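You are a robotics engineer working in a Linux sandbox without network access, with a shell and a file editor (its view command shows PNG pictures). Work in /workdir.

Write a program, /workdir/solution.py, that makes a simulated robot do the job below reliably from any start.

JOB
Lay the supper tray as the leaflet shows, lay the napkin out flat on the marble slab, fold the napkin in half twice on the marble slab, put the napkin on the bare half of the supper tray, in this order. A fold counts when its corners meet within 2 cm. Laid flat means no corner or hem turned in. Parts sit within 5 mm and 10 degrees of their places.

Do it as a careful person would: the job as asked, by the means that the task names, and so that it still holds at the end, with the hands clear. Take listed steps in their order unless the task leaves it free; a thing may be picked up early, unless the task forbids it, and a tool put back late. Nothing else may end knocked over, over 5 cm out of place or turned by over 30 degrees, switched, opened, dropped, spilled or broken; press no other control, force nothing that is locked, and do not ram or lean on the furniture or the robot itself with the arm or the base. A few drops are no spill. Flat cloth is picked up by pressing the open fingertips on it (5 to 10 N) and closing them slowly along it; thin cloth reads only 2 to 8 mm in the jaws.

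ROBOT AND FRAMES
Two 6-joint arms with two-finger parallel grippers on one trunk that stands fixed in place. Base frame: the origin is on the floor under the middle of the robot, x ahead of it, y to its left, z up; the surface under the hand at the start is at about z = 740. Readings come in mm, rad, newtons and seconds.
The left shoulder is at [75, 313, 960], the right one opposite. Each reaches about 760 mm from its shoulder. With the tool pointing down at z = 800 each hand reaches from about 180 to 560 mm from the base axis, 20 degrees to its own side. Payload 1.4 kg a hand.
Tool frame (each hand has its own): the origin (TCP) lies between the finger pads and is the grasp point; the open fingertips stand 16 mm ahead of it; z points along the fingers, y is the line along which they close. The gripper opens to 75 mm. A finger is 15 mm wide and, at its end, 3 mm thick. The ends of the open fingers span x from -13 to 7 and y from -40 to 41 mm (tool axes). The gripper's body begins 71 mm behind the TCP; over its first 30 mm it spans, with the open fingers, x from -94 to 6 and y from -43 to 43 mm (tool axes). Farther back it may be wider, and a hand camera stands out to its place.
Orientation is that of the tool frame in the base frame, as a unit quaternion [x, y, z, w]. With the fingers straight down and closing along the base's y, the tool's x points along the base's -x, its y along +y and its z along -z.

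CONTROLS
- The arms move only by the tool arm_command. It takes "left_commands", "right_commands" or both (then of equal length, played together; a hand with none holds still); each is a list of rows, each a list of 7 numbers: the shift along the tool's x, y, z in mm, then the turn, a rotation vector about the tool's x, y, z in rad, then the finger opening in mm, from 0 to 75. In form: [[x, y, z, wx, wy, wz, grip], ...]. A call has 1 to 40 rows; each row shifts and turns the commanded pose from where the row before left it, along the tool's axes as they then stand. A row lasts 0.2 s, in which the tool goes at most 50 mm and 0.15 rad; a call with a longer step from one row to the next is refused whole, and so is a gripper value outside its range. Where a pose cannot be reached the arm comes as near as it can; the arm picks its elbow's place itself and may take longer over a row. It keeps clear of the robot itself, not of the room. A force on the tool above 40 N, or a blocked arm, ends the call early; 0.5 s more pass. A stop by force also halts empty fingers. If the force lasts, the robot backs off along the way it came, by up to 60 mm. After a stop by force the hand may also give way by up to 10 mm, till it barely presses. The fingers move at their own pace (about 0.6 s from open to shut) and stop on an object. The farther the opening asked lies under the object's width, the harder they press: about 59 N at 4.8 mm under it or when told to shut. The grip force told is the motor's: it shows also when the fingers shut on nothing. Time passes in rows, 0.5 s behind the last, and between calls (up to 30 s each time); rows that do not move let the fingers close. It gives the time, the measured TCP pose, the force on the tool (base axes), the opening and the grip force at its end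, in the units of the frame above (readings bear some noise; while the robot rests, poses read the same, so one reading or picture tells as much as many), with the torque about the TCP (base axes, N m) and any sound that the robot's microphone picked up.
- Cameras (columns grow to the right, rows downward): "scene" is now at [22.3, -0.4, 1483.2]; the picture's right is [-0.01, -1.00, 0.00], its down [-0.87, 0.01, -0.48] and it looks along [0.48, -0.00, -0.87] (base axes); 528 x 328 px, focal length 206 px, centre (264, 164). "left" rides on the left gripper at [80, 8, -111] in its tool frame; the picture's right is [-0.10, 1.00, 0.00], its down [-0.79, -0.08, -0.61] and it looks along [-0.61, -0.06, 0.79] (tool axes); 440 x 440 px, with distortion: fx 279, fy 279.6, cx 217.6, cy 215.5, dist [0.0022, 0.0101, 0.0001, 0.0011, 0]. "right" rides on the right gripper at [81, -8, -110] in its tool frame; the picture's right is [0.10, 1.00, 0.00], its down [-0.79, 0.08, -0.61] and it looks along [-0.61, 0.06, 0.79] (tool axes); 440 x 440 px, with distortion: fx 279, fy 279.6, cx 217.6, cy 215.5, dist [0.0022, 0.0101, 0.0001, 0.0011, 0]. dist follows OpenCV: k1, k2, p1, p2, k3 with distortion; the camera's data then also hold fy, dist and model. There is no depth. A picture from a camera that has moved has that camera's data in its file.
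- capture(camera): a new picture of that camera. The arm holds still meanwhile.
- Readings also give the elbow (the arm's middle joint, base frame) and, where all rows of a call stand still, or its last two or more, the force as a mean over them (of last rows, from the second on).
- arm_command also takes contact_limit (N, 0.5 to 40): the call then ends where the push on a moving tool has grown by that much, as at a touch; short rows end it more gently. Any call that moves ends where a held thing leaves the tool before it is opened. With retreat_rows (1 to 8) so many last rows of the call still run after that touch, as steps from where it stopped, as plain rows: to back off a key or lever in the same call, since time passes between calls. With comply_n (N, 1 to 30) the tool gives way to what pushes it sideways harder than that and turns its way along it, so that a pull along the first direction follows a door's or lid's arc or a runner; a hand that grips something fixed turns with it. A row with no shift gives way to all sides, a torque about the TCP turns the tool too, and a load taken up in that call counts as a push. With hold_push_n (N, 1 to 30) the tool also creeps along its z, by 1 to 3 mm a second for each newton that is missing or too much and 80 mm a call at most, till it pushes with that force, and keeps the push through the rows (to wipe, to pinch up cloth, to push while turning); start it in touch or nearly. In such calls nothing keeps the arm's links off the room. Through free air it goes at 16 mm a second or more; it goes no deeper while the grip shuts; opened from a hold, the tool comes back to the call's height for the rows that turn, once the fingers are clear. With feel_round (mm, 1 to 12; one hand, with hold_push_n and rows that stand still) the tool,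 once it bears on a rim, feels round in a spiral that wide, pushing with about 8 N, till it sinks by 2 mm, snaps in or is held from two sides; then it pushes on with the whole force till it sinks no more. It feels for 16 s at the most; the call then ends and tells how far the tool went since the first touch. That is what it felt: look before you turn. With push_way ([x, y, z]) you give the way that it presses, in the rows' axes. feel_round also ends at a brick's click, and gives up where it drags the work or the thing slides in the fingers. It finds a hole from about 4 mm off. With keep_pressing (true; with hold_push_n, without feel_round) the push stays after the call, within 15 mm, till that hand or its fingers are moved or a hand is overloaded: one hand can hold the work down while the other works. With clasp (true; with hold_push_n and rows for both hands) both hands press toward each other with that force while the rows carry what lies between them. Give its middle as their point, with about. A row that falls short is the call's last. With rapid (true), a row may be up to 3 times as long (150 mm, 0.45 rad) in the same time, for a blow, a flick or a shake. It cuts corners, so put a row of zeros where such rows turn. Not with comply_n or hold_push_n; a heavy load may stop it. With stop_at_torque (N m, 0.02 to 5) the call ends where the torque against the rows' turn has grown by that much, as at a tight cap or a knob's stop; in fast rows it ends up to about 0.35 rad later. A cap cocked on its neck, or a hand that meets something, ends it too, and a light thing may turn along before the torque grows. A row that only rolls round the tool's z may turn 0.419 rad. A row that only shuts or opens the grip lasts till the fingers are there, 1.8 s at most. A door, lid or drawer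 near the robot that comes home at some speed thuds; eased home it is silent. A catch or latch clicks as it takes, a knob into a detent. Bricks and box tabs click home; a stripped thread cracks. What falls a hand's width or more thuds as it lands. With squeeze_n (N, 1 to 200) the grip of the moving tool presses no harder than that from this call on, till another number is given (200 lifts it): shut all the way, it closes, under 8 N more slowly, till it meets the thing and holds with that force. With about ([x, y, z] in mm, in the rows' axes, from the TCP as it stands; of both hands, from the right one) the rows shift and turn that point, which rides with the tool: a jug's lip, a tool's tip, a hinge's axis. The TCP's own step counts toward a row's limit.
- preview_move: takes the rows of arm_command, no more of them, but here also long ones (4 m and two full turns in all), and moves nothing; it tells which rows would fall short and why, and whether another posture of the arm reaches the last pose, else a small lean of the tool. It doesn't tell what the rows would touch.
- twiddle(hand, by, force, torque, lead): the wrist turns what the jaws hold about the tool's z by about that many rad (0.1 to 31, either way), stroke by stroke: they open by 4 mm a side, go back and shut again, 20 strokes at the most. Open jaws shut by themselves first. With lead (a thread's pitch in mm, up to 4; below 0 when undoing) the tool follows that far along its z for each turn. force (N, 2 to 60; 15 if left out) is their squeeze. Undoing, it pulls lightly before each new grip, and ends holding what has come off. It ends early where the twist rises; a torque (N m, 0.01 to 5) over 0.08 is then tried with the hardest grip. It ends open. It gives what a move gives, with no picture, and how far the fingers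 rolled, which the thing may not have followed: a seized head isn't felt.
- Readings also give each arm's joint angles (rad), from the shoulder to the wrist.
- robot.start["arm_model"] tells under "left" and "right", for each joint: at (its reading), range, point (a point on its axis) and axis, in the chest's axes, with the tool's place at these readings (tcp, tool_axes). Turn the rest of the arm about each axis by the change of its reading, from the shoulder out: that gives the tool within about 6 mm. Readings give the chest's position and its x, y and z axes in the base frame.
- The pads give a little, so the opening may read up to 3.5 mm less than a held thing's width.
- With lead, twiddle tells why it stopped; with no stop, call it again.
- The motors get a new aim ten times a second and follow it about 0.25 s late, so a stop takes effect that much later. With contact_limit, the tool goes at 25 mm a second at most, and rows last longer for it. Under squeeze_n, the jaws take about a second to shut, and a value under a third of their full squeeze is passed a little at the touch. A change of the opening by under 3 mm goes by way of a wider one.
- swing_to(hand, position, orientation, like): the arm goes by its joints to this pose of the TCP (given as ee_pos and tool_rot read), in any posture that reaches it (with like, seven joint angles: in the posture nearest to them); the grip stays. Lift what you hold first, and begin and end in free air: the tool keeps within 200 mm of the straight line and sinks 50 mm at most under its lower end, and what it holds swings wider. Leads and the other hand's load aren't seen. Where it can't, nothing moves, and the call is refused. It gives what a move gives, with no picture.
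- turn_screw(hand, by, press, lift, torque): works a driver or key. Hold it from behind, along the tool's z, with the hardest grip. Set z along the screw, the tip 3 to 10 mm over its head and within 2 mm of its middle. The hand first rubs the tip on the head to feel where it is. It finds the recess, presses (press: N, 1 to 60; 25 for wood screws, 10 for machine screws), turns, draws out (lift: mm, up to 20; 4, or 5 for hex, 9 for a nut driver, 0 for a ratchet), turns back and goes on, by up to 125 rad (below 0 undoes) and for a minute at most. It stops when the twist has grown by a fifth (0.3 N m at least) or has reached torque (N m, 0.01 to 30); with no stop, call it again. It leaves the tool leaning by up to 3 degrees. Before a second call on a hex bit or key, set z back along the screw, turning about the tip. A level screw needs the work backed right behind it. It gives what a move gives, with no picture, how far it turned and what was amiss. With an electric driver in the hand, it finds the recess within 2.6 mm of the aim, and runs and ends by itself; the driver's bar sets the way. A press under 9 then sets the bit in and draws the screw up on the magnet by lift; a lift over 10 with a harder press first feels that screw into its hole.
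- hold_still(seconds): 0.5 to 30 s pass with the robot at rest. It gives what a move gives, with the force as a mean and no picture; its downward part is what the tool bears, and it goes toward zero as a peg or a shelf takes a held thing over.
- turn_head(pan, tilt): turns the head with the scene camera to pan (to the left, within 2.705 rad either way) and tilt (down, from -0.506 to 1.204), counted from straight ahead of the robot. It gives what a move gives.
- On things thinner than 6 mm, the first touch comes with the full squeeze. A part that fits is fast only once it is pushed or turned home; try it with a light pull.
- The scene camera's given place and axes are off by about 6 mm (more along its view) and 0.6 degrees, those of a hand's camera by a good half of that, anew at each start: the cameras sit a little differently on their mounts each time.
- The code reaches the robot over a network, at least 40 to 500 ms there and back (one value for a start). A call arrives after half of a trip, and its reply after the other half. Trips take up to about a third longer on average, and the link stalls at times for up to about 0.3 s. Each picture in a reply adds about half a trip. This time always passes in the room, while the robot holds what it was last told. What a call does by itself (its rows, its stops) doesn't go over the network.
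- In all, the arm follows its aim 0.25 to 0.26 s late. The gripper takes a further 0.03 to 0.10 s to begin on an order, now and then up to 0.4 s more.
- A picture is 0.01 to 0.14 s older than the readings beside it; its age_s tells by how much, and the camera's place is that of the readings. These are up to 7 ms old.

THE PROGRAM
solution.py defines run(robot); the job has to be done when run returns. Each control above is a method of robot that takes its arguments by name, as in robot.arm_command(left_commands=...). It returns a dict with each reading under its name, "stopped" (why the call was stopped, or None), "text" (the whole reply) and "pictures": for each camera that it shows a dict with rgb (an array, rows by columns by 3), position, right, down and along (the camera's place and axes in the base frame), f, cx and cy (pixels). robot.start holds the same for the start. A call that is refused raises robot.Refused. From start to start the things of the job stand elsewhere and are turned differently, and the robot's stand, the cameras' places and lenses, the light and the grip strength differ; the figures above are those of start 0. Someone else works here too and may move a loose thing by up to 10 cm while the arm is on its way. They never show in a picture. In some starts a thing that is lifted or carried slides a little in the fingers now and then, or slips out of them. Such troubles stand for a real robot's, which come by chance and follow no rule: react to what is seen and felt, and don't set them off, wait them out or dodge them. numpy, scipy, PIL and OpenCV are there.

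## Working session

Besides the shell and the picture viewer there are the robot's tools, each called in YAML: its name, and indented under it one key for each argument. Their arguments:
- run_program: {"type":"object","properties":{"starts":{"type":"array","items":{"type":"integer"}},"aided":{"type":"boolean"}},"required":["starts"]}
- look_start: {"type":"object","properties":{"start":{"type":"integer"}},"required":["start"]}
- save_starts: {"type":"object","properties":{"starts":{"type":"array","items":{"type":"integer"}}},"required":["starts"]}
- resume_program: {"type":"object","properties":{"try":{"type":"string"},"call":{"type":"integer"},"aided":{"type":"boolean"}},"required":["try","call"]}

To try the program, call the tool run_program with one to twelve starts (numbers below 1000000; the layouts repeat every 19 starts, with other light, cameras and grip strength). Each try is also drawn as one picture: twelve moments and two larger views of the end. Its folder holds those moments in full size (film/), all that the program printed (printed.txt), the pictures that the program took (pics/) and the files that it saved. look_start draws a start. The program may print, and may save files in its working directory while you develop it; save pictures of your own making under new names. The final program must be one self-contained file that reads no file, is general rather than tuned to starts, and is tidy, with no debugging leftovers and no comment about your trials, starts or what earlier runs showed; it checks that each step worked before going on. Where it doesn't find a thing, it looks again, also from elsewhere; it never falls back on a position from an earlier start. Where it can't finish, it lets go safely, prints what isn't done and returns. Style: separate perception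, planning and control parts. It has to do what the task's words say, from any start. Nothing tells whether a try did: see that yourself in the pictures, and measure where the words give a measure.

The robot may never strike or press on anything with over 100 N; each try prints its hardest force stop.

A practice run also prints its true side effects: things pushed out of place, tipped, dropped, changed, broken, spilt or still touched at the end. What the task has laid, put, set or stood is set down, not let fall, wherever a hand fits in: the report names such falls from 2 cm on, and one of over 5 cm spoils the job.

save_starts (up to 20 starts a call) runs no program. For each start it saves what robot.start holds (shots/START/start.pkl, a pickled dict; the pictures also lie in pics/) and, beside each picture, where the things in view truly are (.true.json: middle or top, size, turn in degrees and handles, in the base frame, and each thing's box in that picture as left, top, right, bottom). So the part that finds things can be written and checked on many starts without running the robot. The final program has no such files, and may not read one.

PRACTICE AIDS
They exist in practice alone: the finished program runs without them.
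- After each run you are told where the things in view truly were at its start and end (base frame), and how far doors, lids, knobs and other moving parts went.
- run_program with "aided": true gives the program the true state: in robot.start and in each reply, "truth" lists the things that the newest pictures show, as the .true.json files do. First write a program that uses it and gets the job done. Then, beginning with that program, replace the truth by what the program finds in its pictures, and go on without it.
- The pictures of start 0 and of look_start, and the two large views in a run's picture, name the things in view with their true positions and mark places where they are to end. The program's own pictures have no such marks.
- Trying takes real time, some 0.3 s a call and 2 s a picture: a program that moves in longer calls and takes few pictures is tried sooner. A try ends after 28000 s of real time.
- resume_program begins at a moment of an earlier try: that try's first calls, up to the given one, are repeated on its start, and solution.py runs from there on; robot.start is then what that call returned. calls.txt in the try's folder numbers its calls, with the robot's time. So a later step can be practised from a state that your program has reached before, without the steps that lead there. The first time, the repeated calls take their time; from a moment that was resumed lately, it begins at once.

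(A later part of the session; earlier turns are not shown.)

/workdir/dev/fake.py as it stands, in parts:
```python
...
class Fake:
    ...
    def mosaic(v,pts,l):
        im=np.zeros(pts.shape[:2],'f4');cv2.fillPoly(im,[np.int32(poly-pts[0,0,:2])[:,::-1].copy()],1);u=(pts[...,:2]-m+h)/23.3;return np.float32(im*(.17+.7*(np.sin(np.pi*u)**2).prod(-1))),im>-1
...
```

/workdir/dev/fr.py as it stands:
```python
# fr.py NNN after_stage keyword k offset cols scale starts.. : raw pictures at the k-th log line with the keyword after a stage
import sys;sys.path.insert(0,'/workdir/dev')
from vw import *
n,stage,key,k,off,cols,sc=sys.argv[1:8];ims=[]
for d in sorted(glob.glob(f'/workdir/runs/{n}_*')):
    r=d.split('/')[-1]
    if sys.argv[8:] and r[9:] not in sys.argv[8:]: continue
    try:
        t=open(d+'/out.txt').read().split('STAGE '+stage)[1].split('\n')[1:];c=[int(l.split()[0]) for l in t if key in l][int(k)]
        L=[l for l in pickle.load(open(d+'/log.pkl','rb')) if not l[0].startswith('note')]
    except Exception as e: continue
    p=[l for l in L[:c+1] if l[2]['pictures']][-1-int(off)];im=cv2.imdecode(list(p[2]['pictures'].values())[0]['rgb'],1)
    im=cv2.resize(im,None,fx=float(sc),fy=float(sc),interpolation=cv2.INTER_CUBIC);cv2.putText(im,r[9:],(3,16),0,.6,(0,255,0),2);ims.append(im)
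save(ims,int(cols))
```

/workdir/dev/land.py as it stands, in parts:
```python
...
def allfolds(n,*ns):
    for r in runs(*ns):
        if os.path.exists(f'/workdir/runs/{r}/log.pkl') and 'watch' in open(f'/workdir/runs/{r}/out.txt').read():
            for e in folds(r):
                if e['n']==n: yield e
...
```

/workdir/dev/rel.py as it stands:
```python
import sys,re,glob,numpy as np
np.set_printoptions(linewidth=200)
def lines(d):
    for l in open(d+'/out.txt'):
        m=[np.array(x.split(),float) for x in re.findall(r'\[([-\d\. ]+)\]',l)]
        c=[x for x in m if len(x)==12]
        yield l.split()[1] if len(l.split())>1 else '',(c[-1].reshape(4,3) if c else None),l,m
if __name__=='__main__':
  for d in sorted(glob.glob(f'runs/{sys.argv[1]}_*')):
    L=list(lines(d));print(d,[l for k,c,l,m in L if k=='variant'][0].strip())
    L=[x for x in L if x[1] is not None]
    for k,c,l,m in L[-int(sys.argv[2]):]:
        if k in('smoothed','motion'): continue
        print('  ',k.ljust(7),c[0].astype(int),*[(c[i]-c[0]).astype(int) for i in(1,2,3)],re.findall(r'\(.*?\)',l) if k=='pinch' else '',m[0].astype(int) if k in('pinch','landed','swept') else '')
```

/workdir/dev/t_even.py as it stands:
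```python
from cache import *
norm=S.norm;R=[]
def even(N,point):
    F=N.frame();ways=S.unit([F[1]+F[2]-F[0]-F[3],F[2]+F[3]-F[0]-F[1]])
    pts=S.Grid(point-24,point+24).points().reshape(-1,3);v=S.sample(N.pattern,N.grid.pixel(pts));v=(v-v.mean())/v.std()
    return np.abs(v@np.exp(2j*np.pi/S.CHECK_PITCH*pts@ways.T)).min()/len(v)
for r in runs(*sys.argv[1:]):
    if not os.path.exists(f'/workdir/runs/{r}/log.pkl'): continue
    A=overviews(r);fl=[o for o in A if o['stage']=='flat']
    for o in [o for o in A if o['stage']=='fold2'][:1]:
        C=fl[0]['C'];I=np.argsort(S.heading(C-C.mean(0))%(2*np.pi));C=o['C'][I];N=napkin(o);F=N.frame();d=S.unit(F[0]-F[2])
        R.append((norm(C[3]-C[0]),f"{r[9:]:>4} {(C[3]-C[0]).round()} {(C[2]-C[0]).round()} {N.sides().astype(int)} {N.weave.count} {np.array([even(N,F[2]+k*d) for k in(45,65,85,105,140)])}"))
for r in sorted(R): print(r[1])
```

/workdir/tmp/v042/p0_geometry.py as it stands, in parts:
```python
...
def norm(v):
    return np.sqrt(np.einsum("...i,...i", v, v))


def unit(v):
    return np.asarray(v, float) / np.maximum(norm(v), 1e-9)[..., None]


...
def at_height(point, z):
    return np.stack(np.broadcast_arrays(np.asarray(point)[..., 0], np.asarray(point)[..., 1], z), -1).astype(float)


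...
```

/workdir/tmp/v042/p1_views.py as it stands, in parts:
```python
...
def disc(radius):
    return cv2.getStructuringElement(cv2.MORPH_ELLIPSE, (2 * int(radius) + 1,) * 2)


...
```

View /workdir/tmp/a.png

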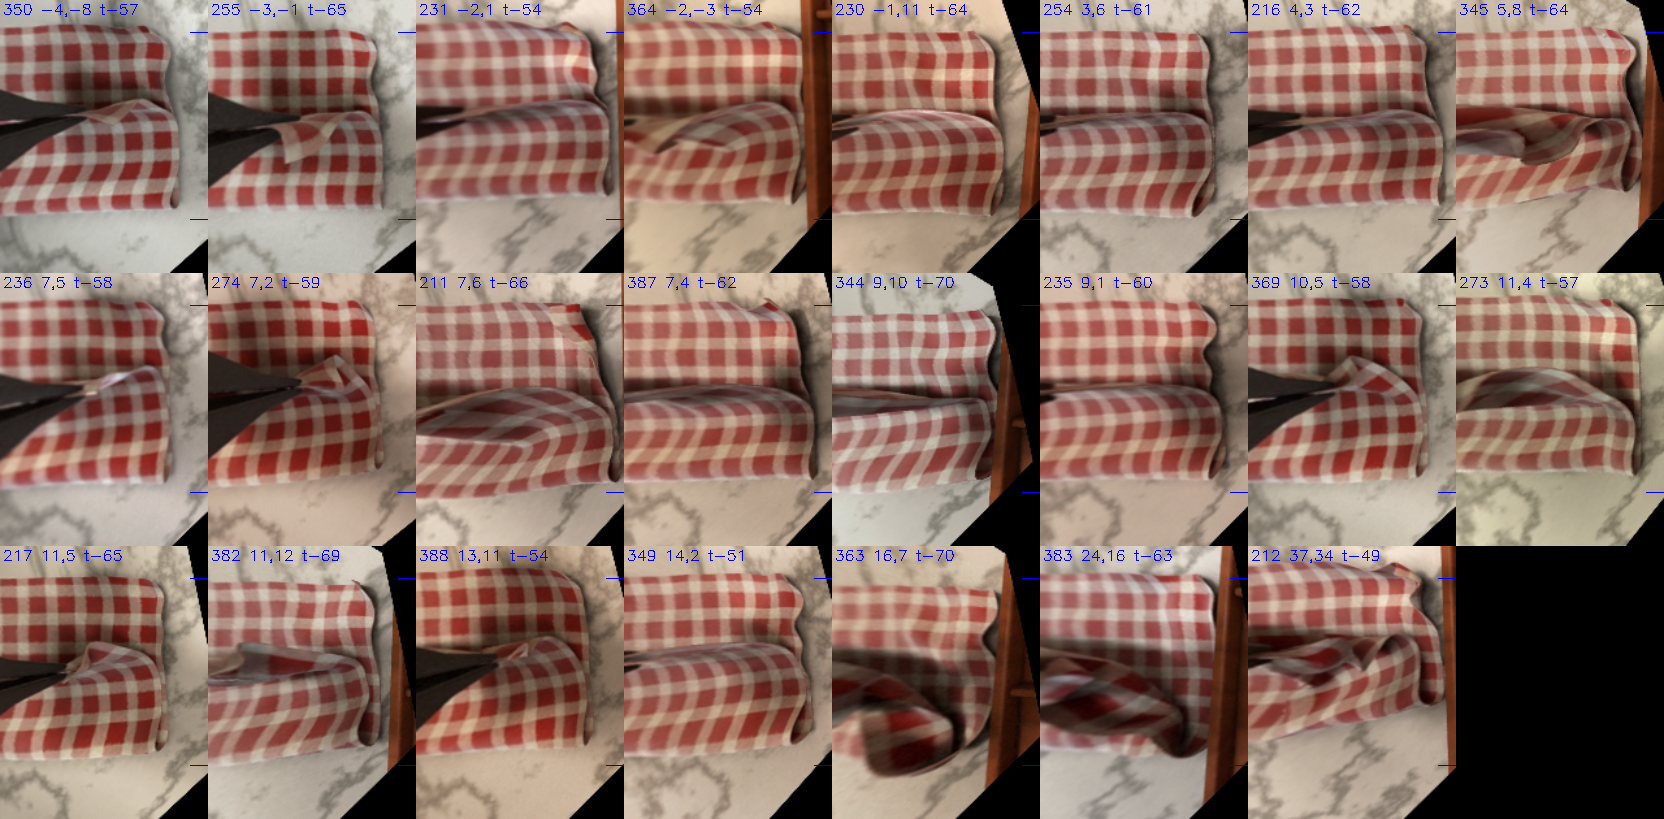

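```bash
cd /workdir; cat > dev/t_y.py <<'E'
import sys,glob,re,numpy as np
sys.path.insert(0,'/workdir/dev')
from rel import lines
R=[]
for n in sys.argv[1:]:
  for d in sorted(glob.glob(f'/workdir/runs/{n}_*')):
    I=None;e={}
    for k,c,l,m in lines(d):
        if c is not None: C=c
        if k=='STAGE' and 'flat' in l and I is None: I=np.argsort(np.arctan2(*(C-C.mean(0))[:,1::-1].T)%(2*np.pi));continue
        if I is None or 'fold1' in e: continue
        c=C[I]
        if k=='pinch': e['p']=[[float(v) for v in g.split(',')] for g in re.findall(r'\((.*?)\)',l)];e['w']=[]
        if k=='watch': e['w'].append((c,m[0].reshape(2,2),m[1].reshape(2,3)))
        if k=='landed': e['l']=c,m[0].reshape(2,3)
        if k in('opened','risen'): e[k]=c
        if k=='STAGE': e[l.split()[2]]=c
    if 'fold1' not in e: continue
    def ax(c):
        y=(c[0]-c[3])*[1,1,0];y/=np.linalg.norm(y);return np.array([y[1],-y[0],0]),y
    f=e['fold1'];x,y=ax(f);res=[(f[1]-f[0])@x,(f[2]-f[3])@x,(f[1]-f[0])@y,(f[2]-f[3])@y]
    r=e['risen'];x,y=ax(r);ris=[(r[1]-r[0])@x,(r[2]-r[3])@x,(r[1]-r[0])@y,(r[2]-r[3])@y]
    c,t=e['l'];x,y=ax(c);w,we,wt=e['w'][-1];w1,_,t1=e['w'][0]
    R.append((d[14:17]+d[23:],res+ris+[(t[0]-c[0])@x,(t[1]-c[3])@x,(t.mean(0)-(c[0]+c[3])/2)@y,(c[1]+c[2]-c[0]-c[3])@y/2,we.mean(0)@y[:2]]+[(r[0]-w[0])@x,(r[3]-w[3])@x,(r[0]+r[3]-w[0]-w[3])@y/2]+[(w1[0]-t1[0])@x,(w1[3]-t1[1])@x,(t1.mean(0)-(w1[0]+w1[3])/2)@y,np.degrees(np.arctan2(x[1],x[0])),np.linalg.norm(t[0]-t[1]),e['p'][1][2],e['p'][0][0]*10,e['p'][1][0]*10]))
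print('        eL  eR  yL  yR| risen          | tipL  R   y hemy trk| slide L R y| w1 dL dR  y  rot  tt tlt opL opR')
for nm,a in sorted(R,key=lambda r:r[1][2]+r[1][3]): print(nm.ljust(6),''.join(f'{v:4.0f}'+'|'*(i in(3,7,12,15)) for i,v in enumerate(a)))
E
python3 dev/t_y.py 044 048 047
```

```text
        eL  eR  yL  yR| risen          | tipL  R   y hemy trk| slide L R y| w1 dL dR  y  rot  tt tlt opL opR
047287    7   1 -13   4|   6  -4 -12   4| -28 -50  12  -4  -2|   5  -0  -2| 167 163   9   2 245  34  16  18
047311    5  -2  -1  -8|   3  -0   4  -9| -22 -35   6   4  -0|   0   2   1| 169 152  20   2 251  40  17  17
048350   -1  -4   1  -8|  -1  -3   1  -9| -30 -27   7  -6   0|   9  -1   3| 169 165  -9  -1 256  15  16  16
047330  -10  -3   2  -9|  -6  -2   5 -14| -24 -31   1  -3  -2|   5   0   1| 171 160  -5   1 256  35  16  18
047288    5  -5  -6   0|   7  -6  -8   3| -16 -41   2   2  -0|   1  -0  -2| 164 157  11   0 245  34  17  17
044255    5  -3  -5  -1|   6  -1  -4  -3| -26 -32   7  -2   2|   4   1   0| 160 151   3   0 251   9  19  16
047331  -12  -9  -2  -3|  -5 -11   1  -9| -23 -31   7  -4  -3|   9   1   1| 167 156  -8 -10 255  10  14  18
047326   19  13  -8   7|  17 -31  -8   2| -19 -41  -1  -5  -4|   3  -0  -1| 152 147   8   4 259  40  15  15
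048364    5  -2   2  -3|   5  -1   3  -4| -20 -28   7   3  -1|   1   0   1| 164 145  12  -2 253  35  16  18
047293   -1  -4   2  -2|  -3 -13   5  -1| -29 -40   5   1   1|   5   1   1| 174 159   6  -6 255  10  16  19
048363   16  16  -7   7|  -1 -11 -20  15| -18 -41  11  -0  -7|   0   3  -1| 166 154  30   5 241  45  18  18
047325    0  -3   2  -2|   1 -15   1  -3| -24 -43  12  -0  -0|   6   6  -2| 173 159   7   1 259  35  18  20
048349    5  14   2   1|   4   5   0   0| -28 -25   7  -4  -3|   5   4   0| 159 155 -15  -3 247  35  16  21
044274    2   7   1   3|  -1  -2   2   2| -30 -28  11   6   4|   8   1   0| 168 153  -4  -5 250   5  16  18
044217    4  11  -2   6|   5  -6   0  13| -26 -34  15   6  -3|   8   0   0| 160 152   8  -2 248  15  16  18
047306    6  10  -2   6|   7  -4  -2  25| -24 -41  14   9  -3|   4   1   1| 167 162  15  -3 248  35  19  19
044231    2  -2   4   1|   3 -14   3  -3| -27 -23   0  -5   4|   9   1   5| 156 144 -12  -4 258  34  15  18
048387   -1   7   2   5|  -2  -3   2   6| -28 -29   6   4   1|   9   1  -1| 169 152  -2  -0 255  40  16  16
047292   12  17   1   7|  12   3   1   1| -14 -41   7   2  -1|   2   5   1| 166 150  22   2 249  45  16  16
044273   -1  11   4   4|  -0  -6   5   7| -21 -29  10   7  -4|   1   0   0| 172 140   8  -3 257  39  15  18
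044216  -13   3   6   4| -13  -4   9   2| -31 -29   6   1   0|   5   1  -2| 171 153  -6  -4 253  29  15  18
044211  -10   7   5   6|  -8  -1   5   1| -31 -32   7   2  -1|   7   6  -4| 175 152   3  -2 247  40  18  17
044235   -7   9  10   2|  -5   5  13   3| -29 -26  10   6  -2|   8   2   1| 165 151  -1  -4 258  34  17  20
048383   22  24  -3  16|   9 -11 -15   4| -11 -37   3  -1  -3|   0   5   0| 159 148  23   5 244  40  18  16
044236  -15   6   9   5| -12   2  12   4| -32 -31  10   5   0|  13   1   1| 174 166 -20  -9 258  15  17  17
048388   -5  13   3  11|  -1   9   7  12| -23 -26  12   8   2|  -0   5  -0| 177 152   2  -2 249  15  18  18
048345   -5   5   8   8|  -3  -5  11   5| -24 -29  13   8   3|   2   1   0| 172 152   5   2 249  45  16  19
048369   -6  10  12   5|  -2   9  16  -1| -21 -29   8   4   1|   4   1  -0| 171 156  -1  -4 252  15  18  18
047307    8  40   5  11|   8   7   4  -3| -15 -41   9  -2   1|   2   1   0| 161 156  21   4 256  40  18  18
048344   -4   9   7  10|  -0 -10   9  13| -26 -39  22  17   2|   3   1   0| 172 159  20   4 247  45  15  18
044254   -4   3  13   6|  -3 -14  13   8| -29 -31  11   4   2|   7  -1   0| 167 159   5   0 261  34  19  17
048382    1  11   9  12|   1  -2  10   4| -23 -38  21   7   1|   3   0  -0| 172 162  12   2 251  39  17  17
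047312    2  28   2  18|  -1  24  -1  16| -29 -46   8  -2   3|   7  -2  -1| 171 169 -17  -9 262  10  16  16
044230   -8  -1  13  11|  -4 -10  17   8| -28 -30  20   8   2|   4   6  -1| 175 159  10   4 261  44  15  18
048368  -75  30   2  25| -75  -4   1  13| -28 -31  12  10   0|   7  -1   0| 160 144   4  -0 253  40  17  17
044212  -77  37  -1  34| -76  -1  -3   1| -26 -16   5   3   3|   5  -1   1| 144 134  -0  -4 246  35  15  15
```

```bash
cd /workdir; python3 dev/t_even.py 047 2>&1 | cut -c1-400; cd dev; python3 sv.py 047 ironed,even2 100 100 1.2 6 330 331 293 325 311 288 287 292 312
```

```text
 306 [-6. -3.  9.] [-2.  2.  1.] [148 141 142 146] 42 [0.47 0.47 0.48 0.47 0.46]
 331 [-8. -9.  1.] [-21.   7.  12.] [149 147 148 142] 46 [0.3  0.43 0.46 0.44 0.33]
 330 [ -4. -21.   8.] [-17.   3.   8.] [149 149 145 144] 44 [0.36 0.36 0.37 0.41 0.45]
 311 [  8. -19.  15.] [  4. -19.  19.] [151 150 150 144] 43 [0.45 0.47 0.43 0.44 0.41]
 312 [-20.  -2.  25.] [  7. -13.   5.] [138 143 144 146] 33 [0.42 0.47 0.45 0.46 0.46]
 292 [-21.  -8.  26.] [-9. 21. -3.] [153 162 140 141] 29 [0.03 0.25 0.26 0.29 0.32]
 325 [ -6. -40.   2.] [-4.  3.  6.] [148 147 141 145] 37 [0.04 0.26 0.1  0.39 0.45]
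 287 [ -8. -26.  31.] [-11.  -5.  19.] [149 143 139 144] 41 [0.38 0.44 0.41 0.44 0.47]
 293 [-15. -46.   6.] [-2.  3.  2.] [148 145 137 143] 39 [0.06 0.12 0.17 0.41 0.43]
 326 [-33. -66.  22.] [-10. -48.  25.] [149 147 146 139] 27 [0.11 0.14 0.17 0.28 0.46]
 288 [-42. -72.  39.] [-53. -76.  30.] [169 146 129 119] 3 [0.32 0.18 0.12 0.08 0.12]
```

View /workdir/tmp/a.png

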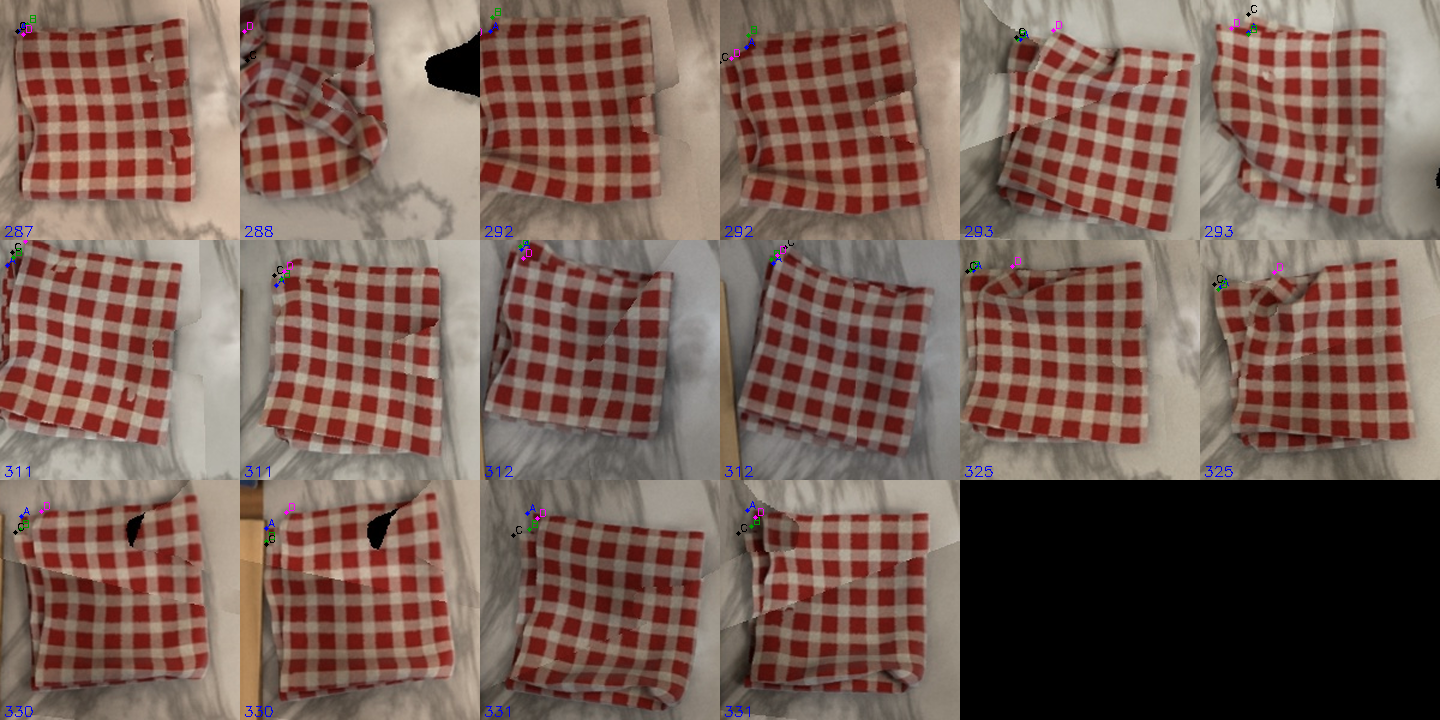

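```bash
cd /workdir/dev; python3 land.py 0 044 048; python3 - <<'E'
import cv2
im=cv2.imread('/workdir/tmp/a.png');cv2.imwrite('/workdir/tmp/a.png',cv2.resize(im,None,fx=.85,fy=.85,interpolation=cv2.INTER_AREA))
E
```

```text
(no output)
```

View /workdir/tmp/a.png

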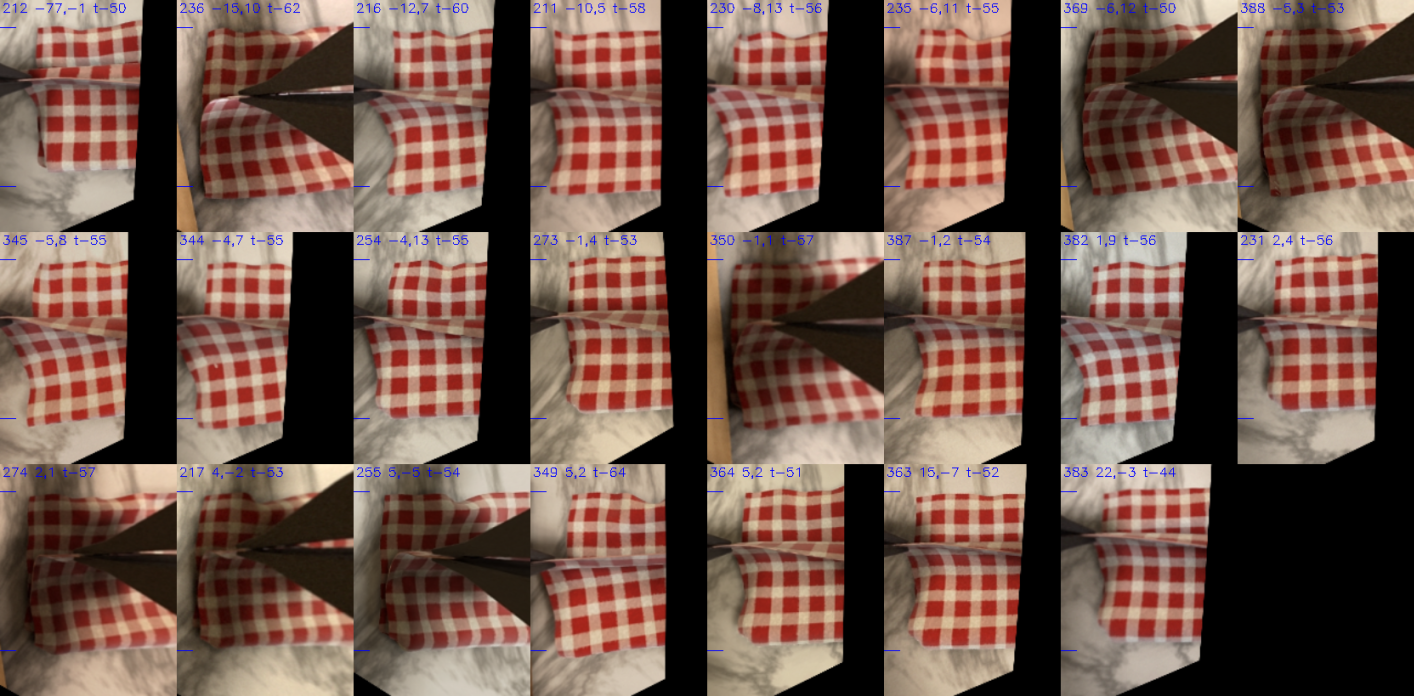

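```bash
cd /workdir/dev; cat > t_w.py <<'E'
from land import *
norm=S.norm;p=S.CHECK_PITCH
def width(v,x,y,side):
    tip=v.tool[0]+v.tool[1]@S.TIPS
    a,b=np.mgrid[-130:100:1,-60:70:1];pts=S.at_height(tip,746)+a[...,None]*x-side*b[...,None]*y
    red,seen=S.mosaic([v],pts,lambda v:v.redness-v.white[1])
    cl=np.uint8(red>.1)&cv2.dilate(np.uint8(red>.5),S.disc(14));cl=cv2.morphologyEx(cl,cv2.MORPH_CLOSE,S.disc(8))>0
    band=cl[:,55:105];far=np.median((229-band[::-1].argmax(0)))-130;sp=np.median(band.argmax(0))-130
    # phases
    def ph(lo,hi,z):
        a,b=np.mgrid[lo:hi:1.5,-5:65:1.5];pts=S.at_height(tip,z)+a[...,None]*x-side*b[...,None]*y
        red,seen=S.mosaic([v],pts,lambda v:v.redness-v.white[1]);r=np.clip(red,0,.8)[seen];r=r-r.mean()
        return (np.exp(2j*np.pi/p*(pts[seen]@y))@r)/len(r)/r.std()
    A,B=ph(far-35,far-5,742),ph(sp+12,sp+40,752)
    return far,far-sp,np.angle(B/A)*p/2/np.pi,abs(B)*100
R=[]
for e in allfolds(2,*sys.argv[1:]):
    vs,C,t=e['watch'][-1];y=S.unit((C[0]-C[3])*[1,1,0]);x=np.cross(y,S.UP);F=e['LOOK'];Y=S.unit((F[0]-F[3])*[1,1,0]);X=np.cross(Y,S.UP)
    d=np.array([F[1]-F[0],F[2]-F[3]]);W=np.array([width(vs[h],x,y,1-2*h) for h in(0,1)]).T
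    R.append((e['run'][:3]+e['run'][9:],np.r_[d@X,d@Y,d[0]@(Y-X)/2**.5,d[1]@(X+Y)/2**.5,W.ravel()]))
print('        eL  eR  yL  yR| tB tCD|far L R| wL  wR| phase |  amp')
for nm,a in sorted(R,key=lambda r:r[1][9]): print(nm.ljust(6),''.join(f'{v:4.0f}'+'|'*(i in(3,5,7,9,11)) for i,v in enumerate(a)))
A=np.array([a for _,a in R]);A=A[(abs(A[:,:4]).max(1)<20)&np.isfinite(A).all(1)]
for k,nm in enumerate('eL eR yL yR tB tCD'.split()):
  for cols in([8,9],[6,7,8,9]):
    X=np.c_[A[:,cols]-A[:,cols].mean(0),np.ones(len(A))];c=np.linalg.lstsq(X,A[:,k],rcond=None)[0];print(nm,c.round(2),A[:,k].std().round(1),(A[:,k]-X@c).std().round(1),end='   ')
  print()
print(A.mean(0).round())
E
python3 t_w.py 044 047 048 2>&1 | grep -v Warn
```

```text
        eL  eR  yL  yR| tB tCD|far L R| wL  wR| phase |  amp
044212  -77  37  -1  34|  54  50|  49  58| 130 119|  -3  -5|  46  26
048345   -5   5   8   8|   9   9|  52  63| 146 124|  -1  -6|  39  13
047312    2  28   2  18|   1  33|  57  66| 139 128|   7  -7|  39  40
047292   12  17   1   7|  -8  17|  49  69| 140 132|  -2   1|  41  16
044231    2  -2   4   1|   2  -1|  58  59| 140 133|  -0   8|  42  25
044273   -1  11   4   4|   4  10|  54  61| 140 133|  -6  11|  42  15
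048344   -4   9   7  10|   8  14|  52  62| 150 134|   4  -2|  42  12
048382    1  11   9  12|   5  16|  53  66| 148 134|   1  -2|  41  13
047326   19  13  -8   7| -19  14|  47  70| 130 135|  -2  11|  43  12
044235   -7   9  10   2|  12   8|  53  61| 144 136|  -1  10|  42  23
047306    6  10  -2   6|  -6  11|  49  69| 138 136|  -4  11|  44  14
048387   -1   7   2   5|   2   8|  54  63| 143 136|  -5  10|  43  18
044255    5  -3  -5  -1|  -7  -3|  52  66| 141 137|   3  -9|  29  40
044274    2   7   1   3|  -1   7|  53  62| 143 137|   2  -6|  36  40
048349    5  14   2   1|  -2  11|  63  54| 146 137|   2  -4|  38  24
044216  -13   3   6   4|  13   5|  56  66| 147 138|  -4  11|  41  23
044217    4  11  -2   6|  -4  12|  52  66| 140 138|   7  -4|  35  36
047325    0  -3   2  -2|   1  -4|  52  72| 146 138|  -4   9|  42  18
048364    5  -2   2  -3|  -2  -4|  52  59| 140 138|  -3  -5|  43  13
044230   -8  -1  13  11|  15   7|  50  67| 147 139|  -1   9|  42  24
047307    8  40   5  11|  -2  36|  45  74| 138 139|  -3  -5|  41   3
048388   -5  13   3  11|   6  17|  52  61| 152 139|  -1  -9|  33  38
047287    7   1 -13   4| -14   4|  53  73| 139 140|  -2 -11|  47  17
048369   -6  10  12   5|  12  10|  49  63| 151 140|   3  -4|  32  34
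044236  -15   6   9   5|  17   8|  60  61| 153 140|   8  -7|  36  36
047288    5  -5  -6   0|  -8  -4|  48  73| 140 140|  -3   5|  40   2
048383   22  24  -3  16| -17  29|  46  66| 138 140|  -3  11|  41   9
047293   -1  -4   2  -2|   2  -4|  53  72| 150 141|   1  -6|  26  35
044254   -4   3  13   6|  12   6|  54  61| 142 142|   4  -9|  41  25
048350   -1  -4   1  -8|   1  -8|  52  61| 150 143|  -1  -9|  29  27
047331  -12  -9  -2  -3|   7  -8|  52  70| 152 144|  -3  -9|  42  31
048363   16  16  -7   7| -16  16|  50  61| 140 144|  -3   3|  42  15
044211  -10   7   5   6|  11   9|  54  68| 148 146|  -6   1|  42   5
047311    5  -2  -1  -8|  -4  -7|  51  73| 138 149|  -6   5|  42   8
047330  -10  -3   2  -9|   9  -9|  52  70| 152 154|  -3   8|  41  18
eL [-1.18 -0.02 -0.36] 7.9 4.7   eL [-0.48 -0.2  -1.12  0.01 -0.36] 7.9 4.5   
eR [-0.13 -0.47  4.66] 6.9 6.3   eR [-0.4  -0.63 -0.19 -0.29  4.66] 6.9 5.9   
yL [ 0.72 -0.36  2.31] 6.2 4.8   yL [-0.2  -0.41  0.67 -0.24  2.31] 6.2 4.5   
yR [ 0.11 -0.57  3.01] 5.4 4.5   yR [-0.41 -0.16  0.16 -0.55  3.01] 5.4 4.4   
tB [ 1.34 -0.24  1.89] 9.1 5.8   tB [ 0.2  -0.15  1.26 -0.17  1.89] 9.1 5.7   
tCD [-0.01 -0.74  5.42] 8.0 7.0   tCD [-0.57 -0.56 -0.02 -0.6   5.42] 8.0 6.6   
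[ -0.   5.   2.   3.   2.   5.  53.  65. 144. 139.  -1.   0.  39.  22.]
```

```bash
cd /workdir; for d in runs/042_* runs/044_* runs/047_*; do s=${d##*start}; echo "$(basename $d) L$((s%19)) $(grep -B4 'STAGE tray' $d/out.txt | head -5 | sed 's/  */ /g' | awk '/pinch/{printf "%s %s %s %s %s %s |",$3,$4,$5,$6,$7,$8} /landed/{printf "%s %s %s %s %s %s %s %s %s|",$3,$4,$5,$6,$7,$8,$9,$10,$11} /STAGE tray/{$1=$2=$3="";print}')"; done; cd dev; python3 sv.py 047 tray 130 130 1 6; cp ../tmp/a.png ../tmp/b.png;  python3 sv.py 044 tray 130 130 1 6; python3 -c "
import cv2,numpy as np
cv2.imwrite('../tmp/a.png',np.vstack([cv2.imread('../tmp/a.png'),cv2.imread('../tmp/b.png')]))"
```

```text
042_start114 L0 [(2.7, 0, 0)] [409 235 12] |[ 291 -189 21] [3] [-1. 3. 1.] [|  
042_start115 L1 [(2.4, -50, 0)] [334 235 12] |[ 295 -190 20] [-45] [3. 2. 0.] [|  
042_start118 L4 [(3.0, -47, 0)] [357 363 13] |[250 -91 22] [-45] [ 7. -1. 2.] [380|  
042_start119 L5 [(2.5, -6, 0)] [390 251 10] |[ 299 -150 19] [0] [ 3. -0. -1.]|  
042_start120 L6 [(3.0, -51, 0)] [354 281 11] |[ 241 -133 23] [-44] [3. 0. 3.] [363|  
042_start123 L9 [(3.8, -1, 0)] [387 317 9] |[400 -94 21] [0] [2. 3. 1.] [461 36|  
042_start125 L11 
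042_start126 L12 [(8.3, -4, 0)] [412 274 10] |[ 293 -135 23] [0] [-0. 2. 3.] [372|  
042_start129 L15 [(2.3, -38, 0)] [382 277 13] |[ 242 -137 24] [-44] [3. 1. 4.] [356|  
042_start130 L16 [(1.9, -39, 0)] [335 214 14] |[ 292 -193 25] [-45] [ 0. -2. 5.]|  
042_start132 L18 [(7.1, 3, 0)] [390 317 9] |[ 294 -137 20] [0] [2. 1. 0.] [373|  
044_start211 L2 [(3.5, -48, 0)] [334 353 11] |[239 -31 25] [-45] [ 5. -1. 5.] [349|   [-0.5 9.3 -8. ] [144.4 126.2 127.4 136. ]
044_start212 L3 
044_start216 L7 [(2.5, -49, 0)] [361 333 14] |[237 -89 25] [-45] [-1. 0. 5.] [369 21|   [11.5 -3.5 -8. ] [139.1 155.4 139.1 125.1]
044_start217 L8 [(1.8, -49, 0)] [322 169 11] |[ 236 -232 20] [-69] [ 1. 2. -0.]|   [-1.8 -2.2 -8. ] [141.7 122. 134. 146.1]
044_start230 L2 [(2.2, -40, 0)] [336 344 12] |[234 -31 21] [-45] [ 0. -1. 1.] [344|   [ 2.8 5. -8. ] [144.2 127.2 133.6 125.9]
044_start231 L3 [(2.0, -46, 0)] [319 331 13] |[291 -40 23] [-45] [ 2. -1. 3.] [389|   [ 4.2 16.5 -8. ] [145.9 143.1 134.7 130.6]
044_start235 L7 [(2.8, -47, 0)] [337 328 12] |[237 -89 25] [-45] [-0. -1. 5.] [367 10|   [ 8.5 -2.7 -8. ] [140.4 122.7 148.3 122.1]
044_start236 L8 [(2.4, -51, 0)] [340 193 10] |[ 237 -232 16] [-69] [ 1. 4. -4.]|   [ 2.2 -3.8 -8. ] [149.5 123.7 154.1 149.3]
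044_start254 L7 [(2.2, -46, 0)] [333 333 10] |[242 -90 22] [-45] [ 4. -1. 2.] [368|   [17.5 -4.5 -8. ] [131.2 134.4 137.6 118.6]
044_start255 L8 [(2.6, -46, 0)] [340 152 11] |[ 239 -234 18] [-69] [ 1. 3. -2.]|   [ 1.2 -6. -8. ] [142.9 144.2 130. 155.8]
044_start273 L7 [(2.1, -48, 0)] [330 327 12] |[242 -89 26] [-45] [ 5. -1. 6.] [349|   [ 1.2 8.5 -8. ] [134.5 158. 144.7 114.1]
044_start274 L8 [(2.0, -47, 0)] [333 162 12] |[ 236 -235 19] [-69] [-1. 2. -1.] [|   [-7. -3.5 -8. ] [139.2 125. 144.6 140.7]
047_start287 L2 [(1.9, -42, 0)] [327 349 10] |[233 -33 20] [-45] [-3. -0. 0.] [345 95|   [-3.8 1.7 -8. ] [146.4 151.1 143.7 165.9]
047_start288 L3 
047_start292 L7 [(2.0, -38, 0)] [343 324 14] |[238 -88 26] [-45] [-0. 1. 6.] [347 28|   [ 0.5 4.7 -8. ] [149.2 159.8 141.3 150.1]
047_start293 L8 [(2.4, -47, 0)] [320 177 9] |[ 236 -235 15] [-56] [ 0. 0. -5.]|   [17.5 -0.2 -8. ] [151.3 159.5 161.6 141.6]
047_start306 L2 [(1.9, -44, 0)] [318 319 9] |[235 -33 16] [-45] [-0. -1. -4.] [340 100|   [ 1.2 16.3 -8. ] [139.2 161.5 170.2 138.2]
047_start307 L3 
047_start311 L7 [(2.3, -49, 0)] [348 334 13] |[238 -89 23] [-45] [-1. 0. 3.] [349 30|   [ 5.5 -4. -8. ] [139. 141.6 164.7 148. ]
047_start312 L8 [(2.3, -56, 0)] [372 194 11] |[ 236 -231 22] [-69] [0. 4. 2.] [|   [ 9. -21. -8.] [130.1 140.1 155.4 182.6]
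047_start325 L2 [(2.0, -38, 0)] [341 359 12] |[234 -34 23] [-45] [-1. -2. 3.] [315 109|   [-9.5 14.5 -8. ] [143.1 156. 144.5 141.8]
047_start326 L3 [(2.6, -37, 0)] [347 335 10] |[291 -38 21] [-45] [2. 2. 1.] [412 57|   [10.8 -1.8 -8. ] [131.7 144.5 158.2 158.7]
047_start330 L7 [(2.6, -38, 0)] [354 349 10] |[238 -90 20] [-45] [ 1. -2. -0.] [322|   [-17. 6.5 -8. ] [168.7 149.5 147.2 163.8]
047_start331 L8 [(3.1, -45, 0)] [340 167 12] |[ 237 -233 23] [-69] [1. 1. 3.] [|   [ -5.5 -12.5 -8. ] [189.4 183.9 137.2 137.1]
```

View /workdir/tmp/a.png

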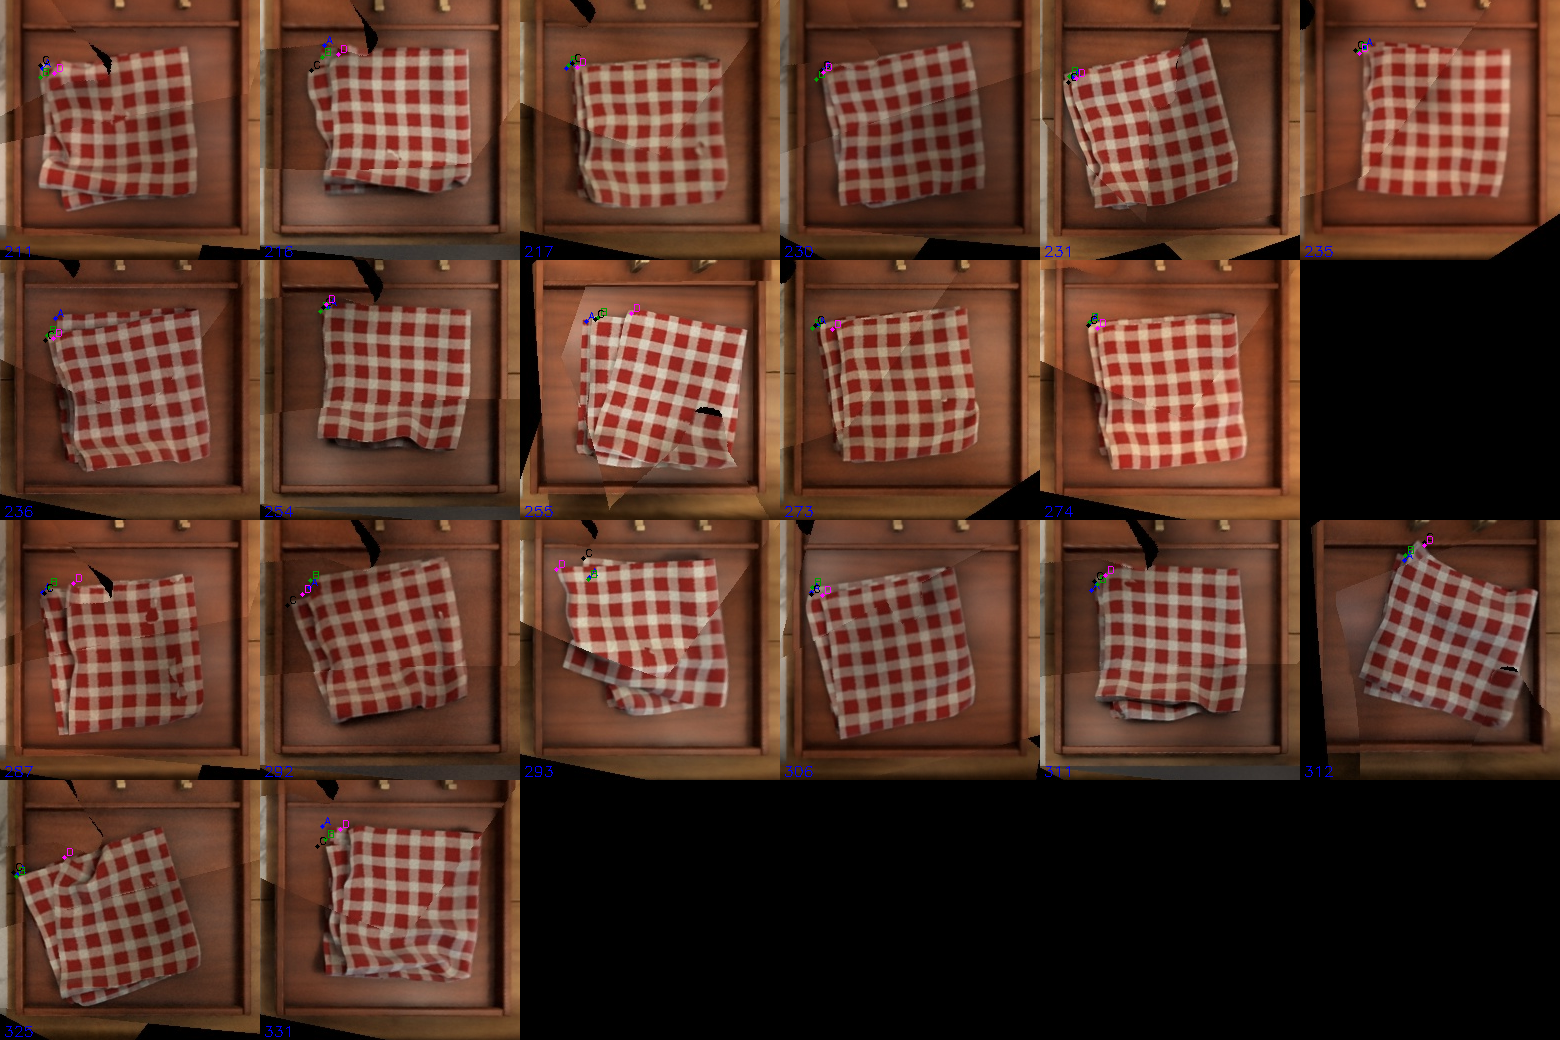

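```bash
cd /workdir/dev; cat > t_tr2.py <<'E'
import sys,glob,re,numpy as np
from rel import lines
R=[]
for n in sys.argv[1:]:
  for d in sorted(glob.glob(f'/workdir/runs/{n}_*')):
    I=None;e={}
    for k,c,l,m in lines(d):
        if c is not None: C=c
        if k=='STAGE' and 'flat' in l and I is None: I=np.argsort(np.arctan2(*(C-C.mean(0))[:,1::-1].T)%(2*np.pi));continue
        if I is None or 'tray' in e: continue
        c=C[I]
        if k=='LOOK': e['prev']=e.get('last');e['last']=c
        if k=='pinch': e['p']=c,m[0]
        if k=='landed': e['l']=c,m[0]
        if k=='STAGE': e[l.split()[2]]=c
    if 'tray' not in e: continue
    def fan(c,o):
        r=c[:,:2].mean(0)-o[:2];r/=np.linalg.norm(r);return np.r_[(c[1:,:2]-c[0,:2])@[-r[1],r[0]],(c[1:,:2]-c[0,:2])@r]
    a,b,c,f=fan(e['prev'],e['p'][1]),fan(*e['p']),fan(*e['l']),fan(e['tray'],e['l'][1])
    R.append(np.r_[b-a,c-b,f-c]);print(d[14:17]+d[23:],''.join(f'{v:4.0f}'+' |'*(i%6==5) for i,v in enumerate(R[-1])))
print('median',''.join(f'{v:4.0f}'+' |'*(i%6==5) for i,v in enumerate(np.median(R,0))))
E
python3 t_tr2.py 044 047
```

```text
044211   -2  -0   0   2   2   4 |  -0   0  -1  -2  -1   7 |   1  -1   1   1   1   1 |
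044216    0   2   0   0   0  -0 |   1   2  -3  -1  -3  -3 |   0   0   0   0   0  -0 |
044217   -0   0  -1  -0  -0  -1 |   1  -1  -4  -0  -0  -1 |  -1  -1  -1   1  -1  -1 |
044230   -1   1   1  -0  -1   1 |  -3  -5  -3  -3  -6  -5 |   1   0  -1   1  -0   1 |
044231    1  -0  -0  -1  -1  -1 |  -1  -3  -5  -1  -3  -5 |   1   1  -0   1   1   0 |
044235    0  -0   0  -1  -0  -0 |  -1  -5  -5   1  -0   0 |  -1  -0   0  -1   0   0 |
044236   -0   1  -1  -1  -1  -2 |   1  -1  -3   0  -2  -1 |  -1  -0  -1  -1  -0  -1 |
044254    0   0   0  -0  -0  -0 |  -1  -2  -3  -2  -3  -1 |   0  -1   0  -0   1  -0 |
044255    1  -0  -0   0  -3   3 |  -2  -1  -6  -0   0   2 |   1   1   3   1  -3 -10 |
044273   -0  -0  -4  -2  -1  -3 |   0  -1 -10   0  -1  -7 |   1   1   1  -1   0  -1 |
044274    0   0  -0   0  -2  -3 |   0  -1  -4  -1  -0  -3 |   1   1   2   0  -1   0 |
047287   -0   1  -0   0  -1   0 |   4   4 -19  -0  -0  -7 |  -1  -1  -0  -1  -2  -4 |
047292   -1   1  -1   1  -2  -1 |   2   0   0  -1   0  -1 |  -1   0  -1  -1  -1  -1 |
047293    0  -1  -2   0   1  -3 |   1  -0  13   1   4  21 |  -0   1  -2  -0   1  -1 |
047306   -1  -0  -1   1  -1  -1 |   2  -1  -8  -0  -0  -7 |  -1  -1  -1  -1  -1  -1 |
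047311   -0  -1  -3  -1  -1  -2 |  -1  -4  -5  -0  -4  -1 |  -1   0   0   1   1   1 |
047312    0  -0   2   0   1   1 |  -2   1  -3  -1   0   1 |   1  -0  -0   1   1   1 |
047325    0   0   2   0  -3  -2 |   0  -2  -2  -1  -1   1 |   0   1   1   0   1   1 |
047326   -1  -1  -4   2   1   2 |   4  -1  -4   1  -0   1 |  -1  -1  -2  -1  -1  -1 |
047330    0   3  -0  -1  -1  -3 |  -2   2   0  -3  -8  -8 |   0  -0   2   1  -0  -1 |
047331    1   1  -4  -1  -1  -1 |  -3  -5  -5   1   0   1 |   0   1  -1  -1  -3  -3 |
median    0   0  -0   0  -1  -1 |   0  -1  -4  -0  -0  -1 |   0   0  -0   0  -0  -1 |
```

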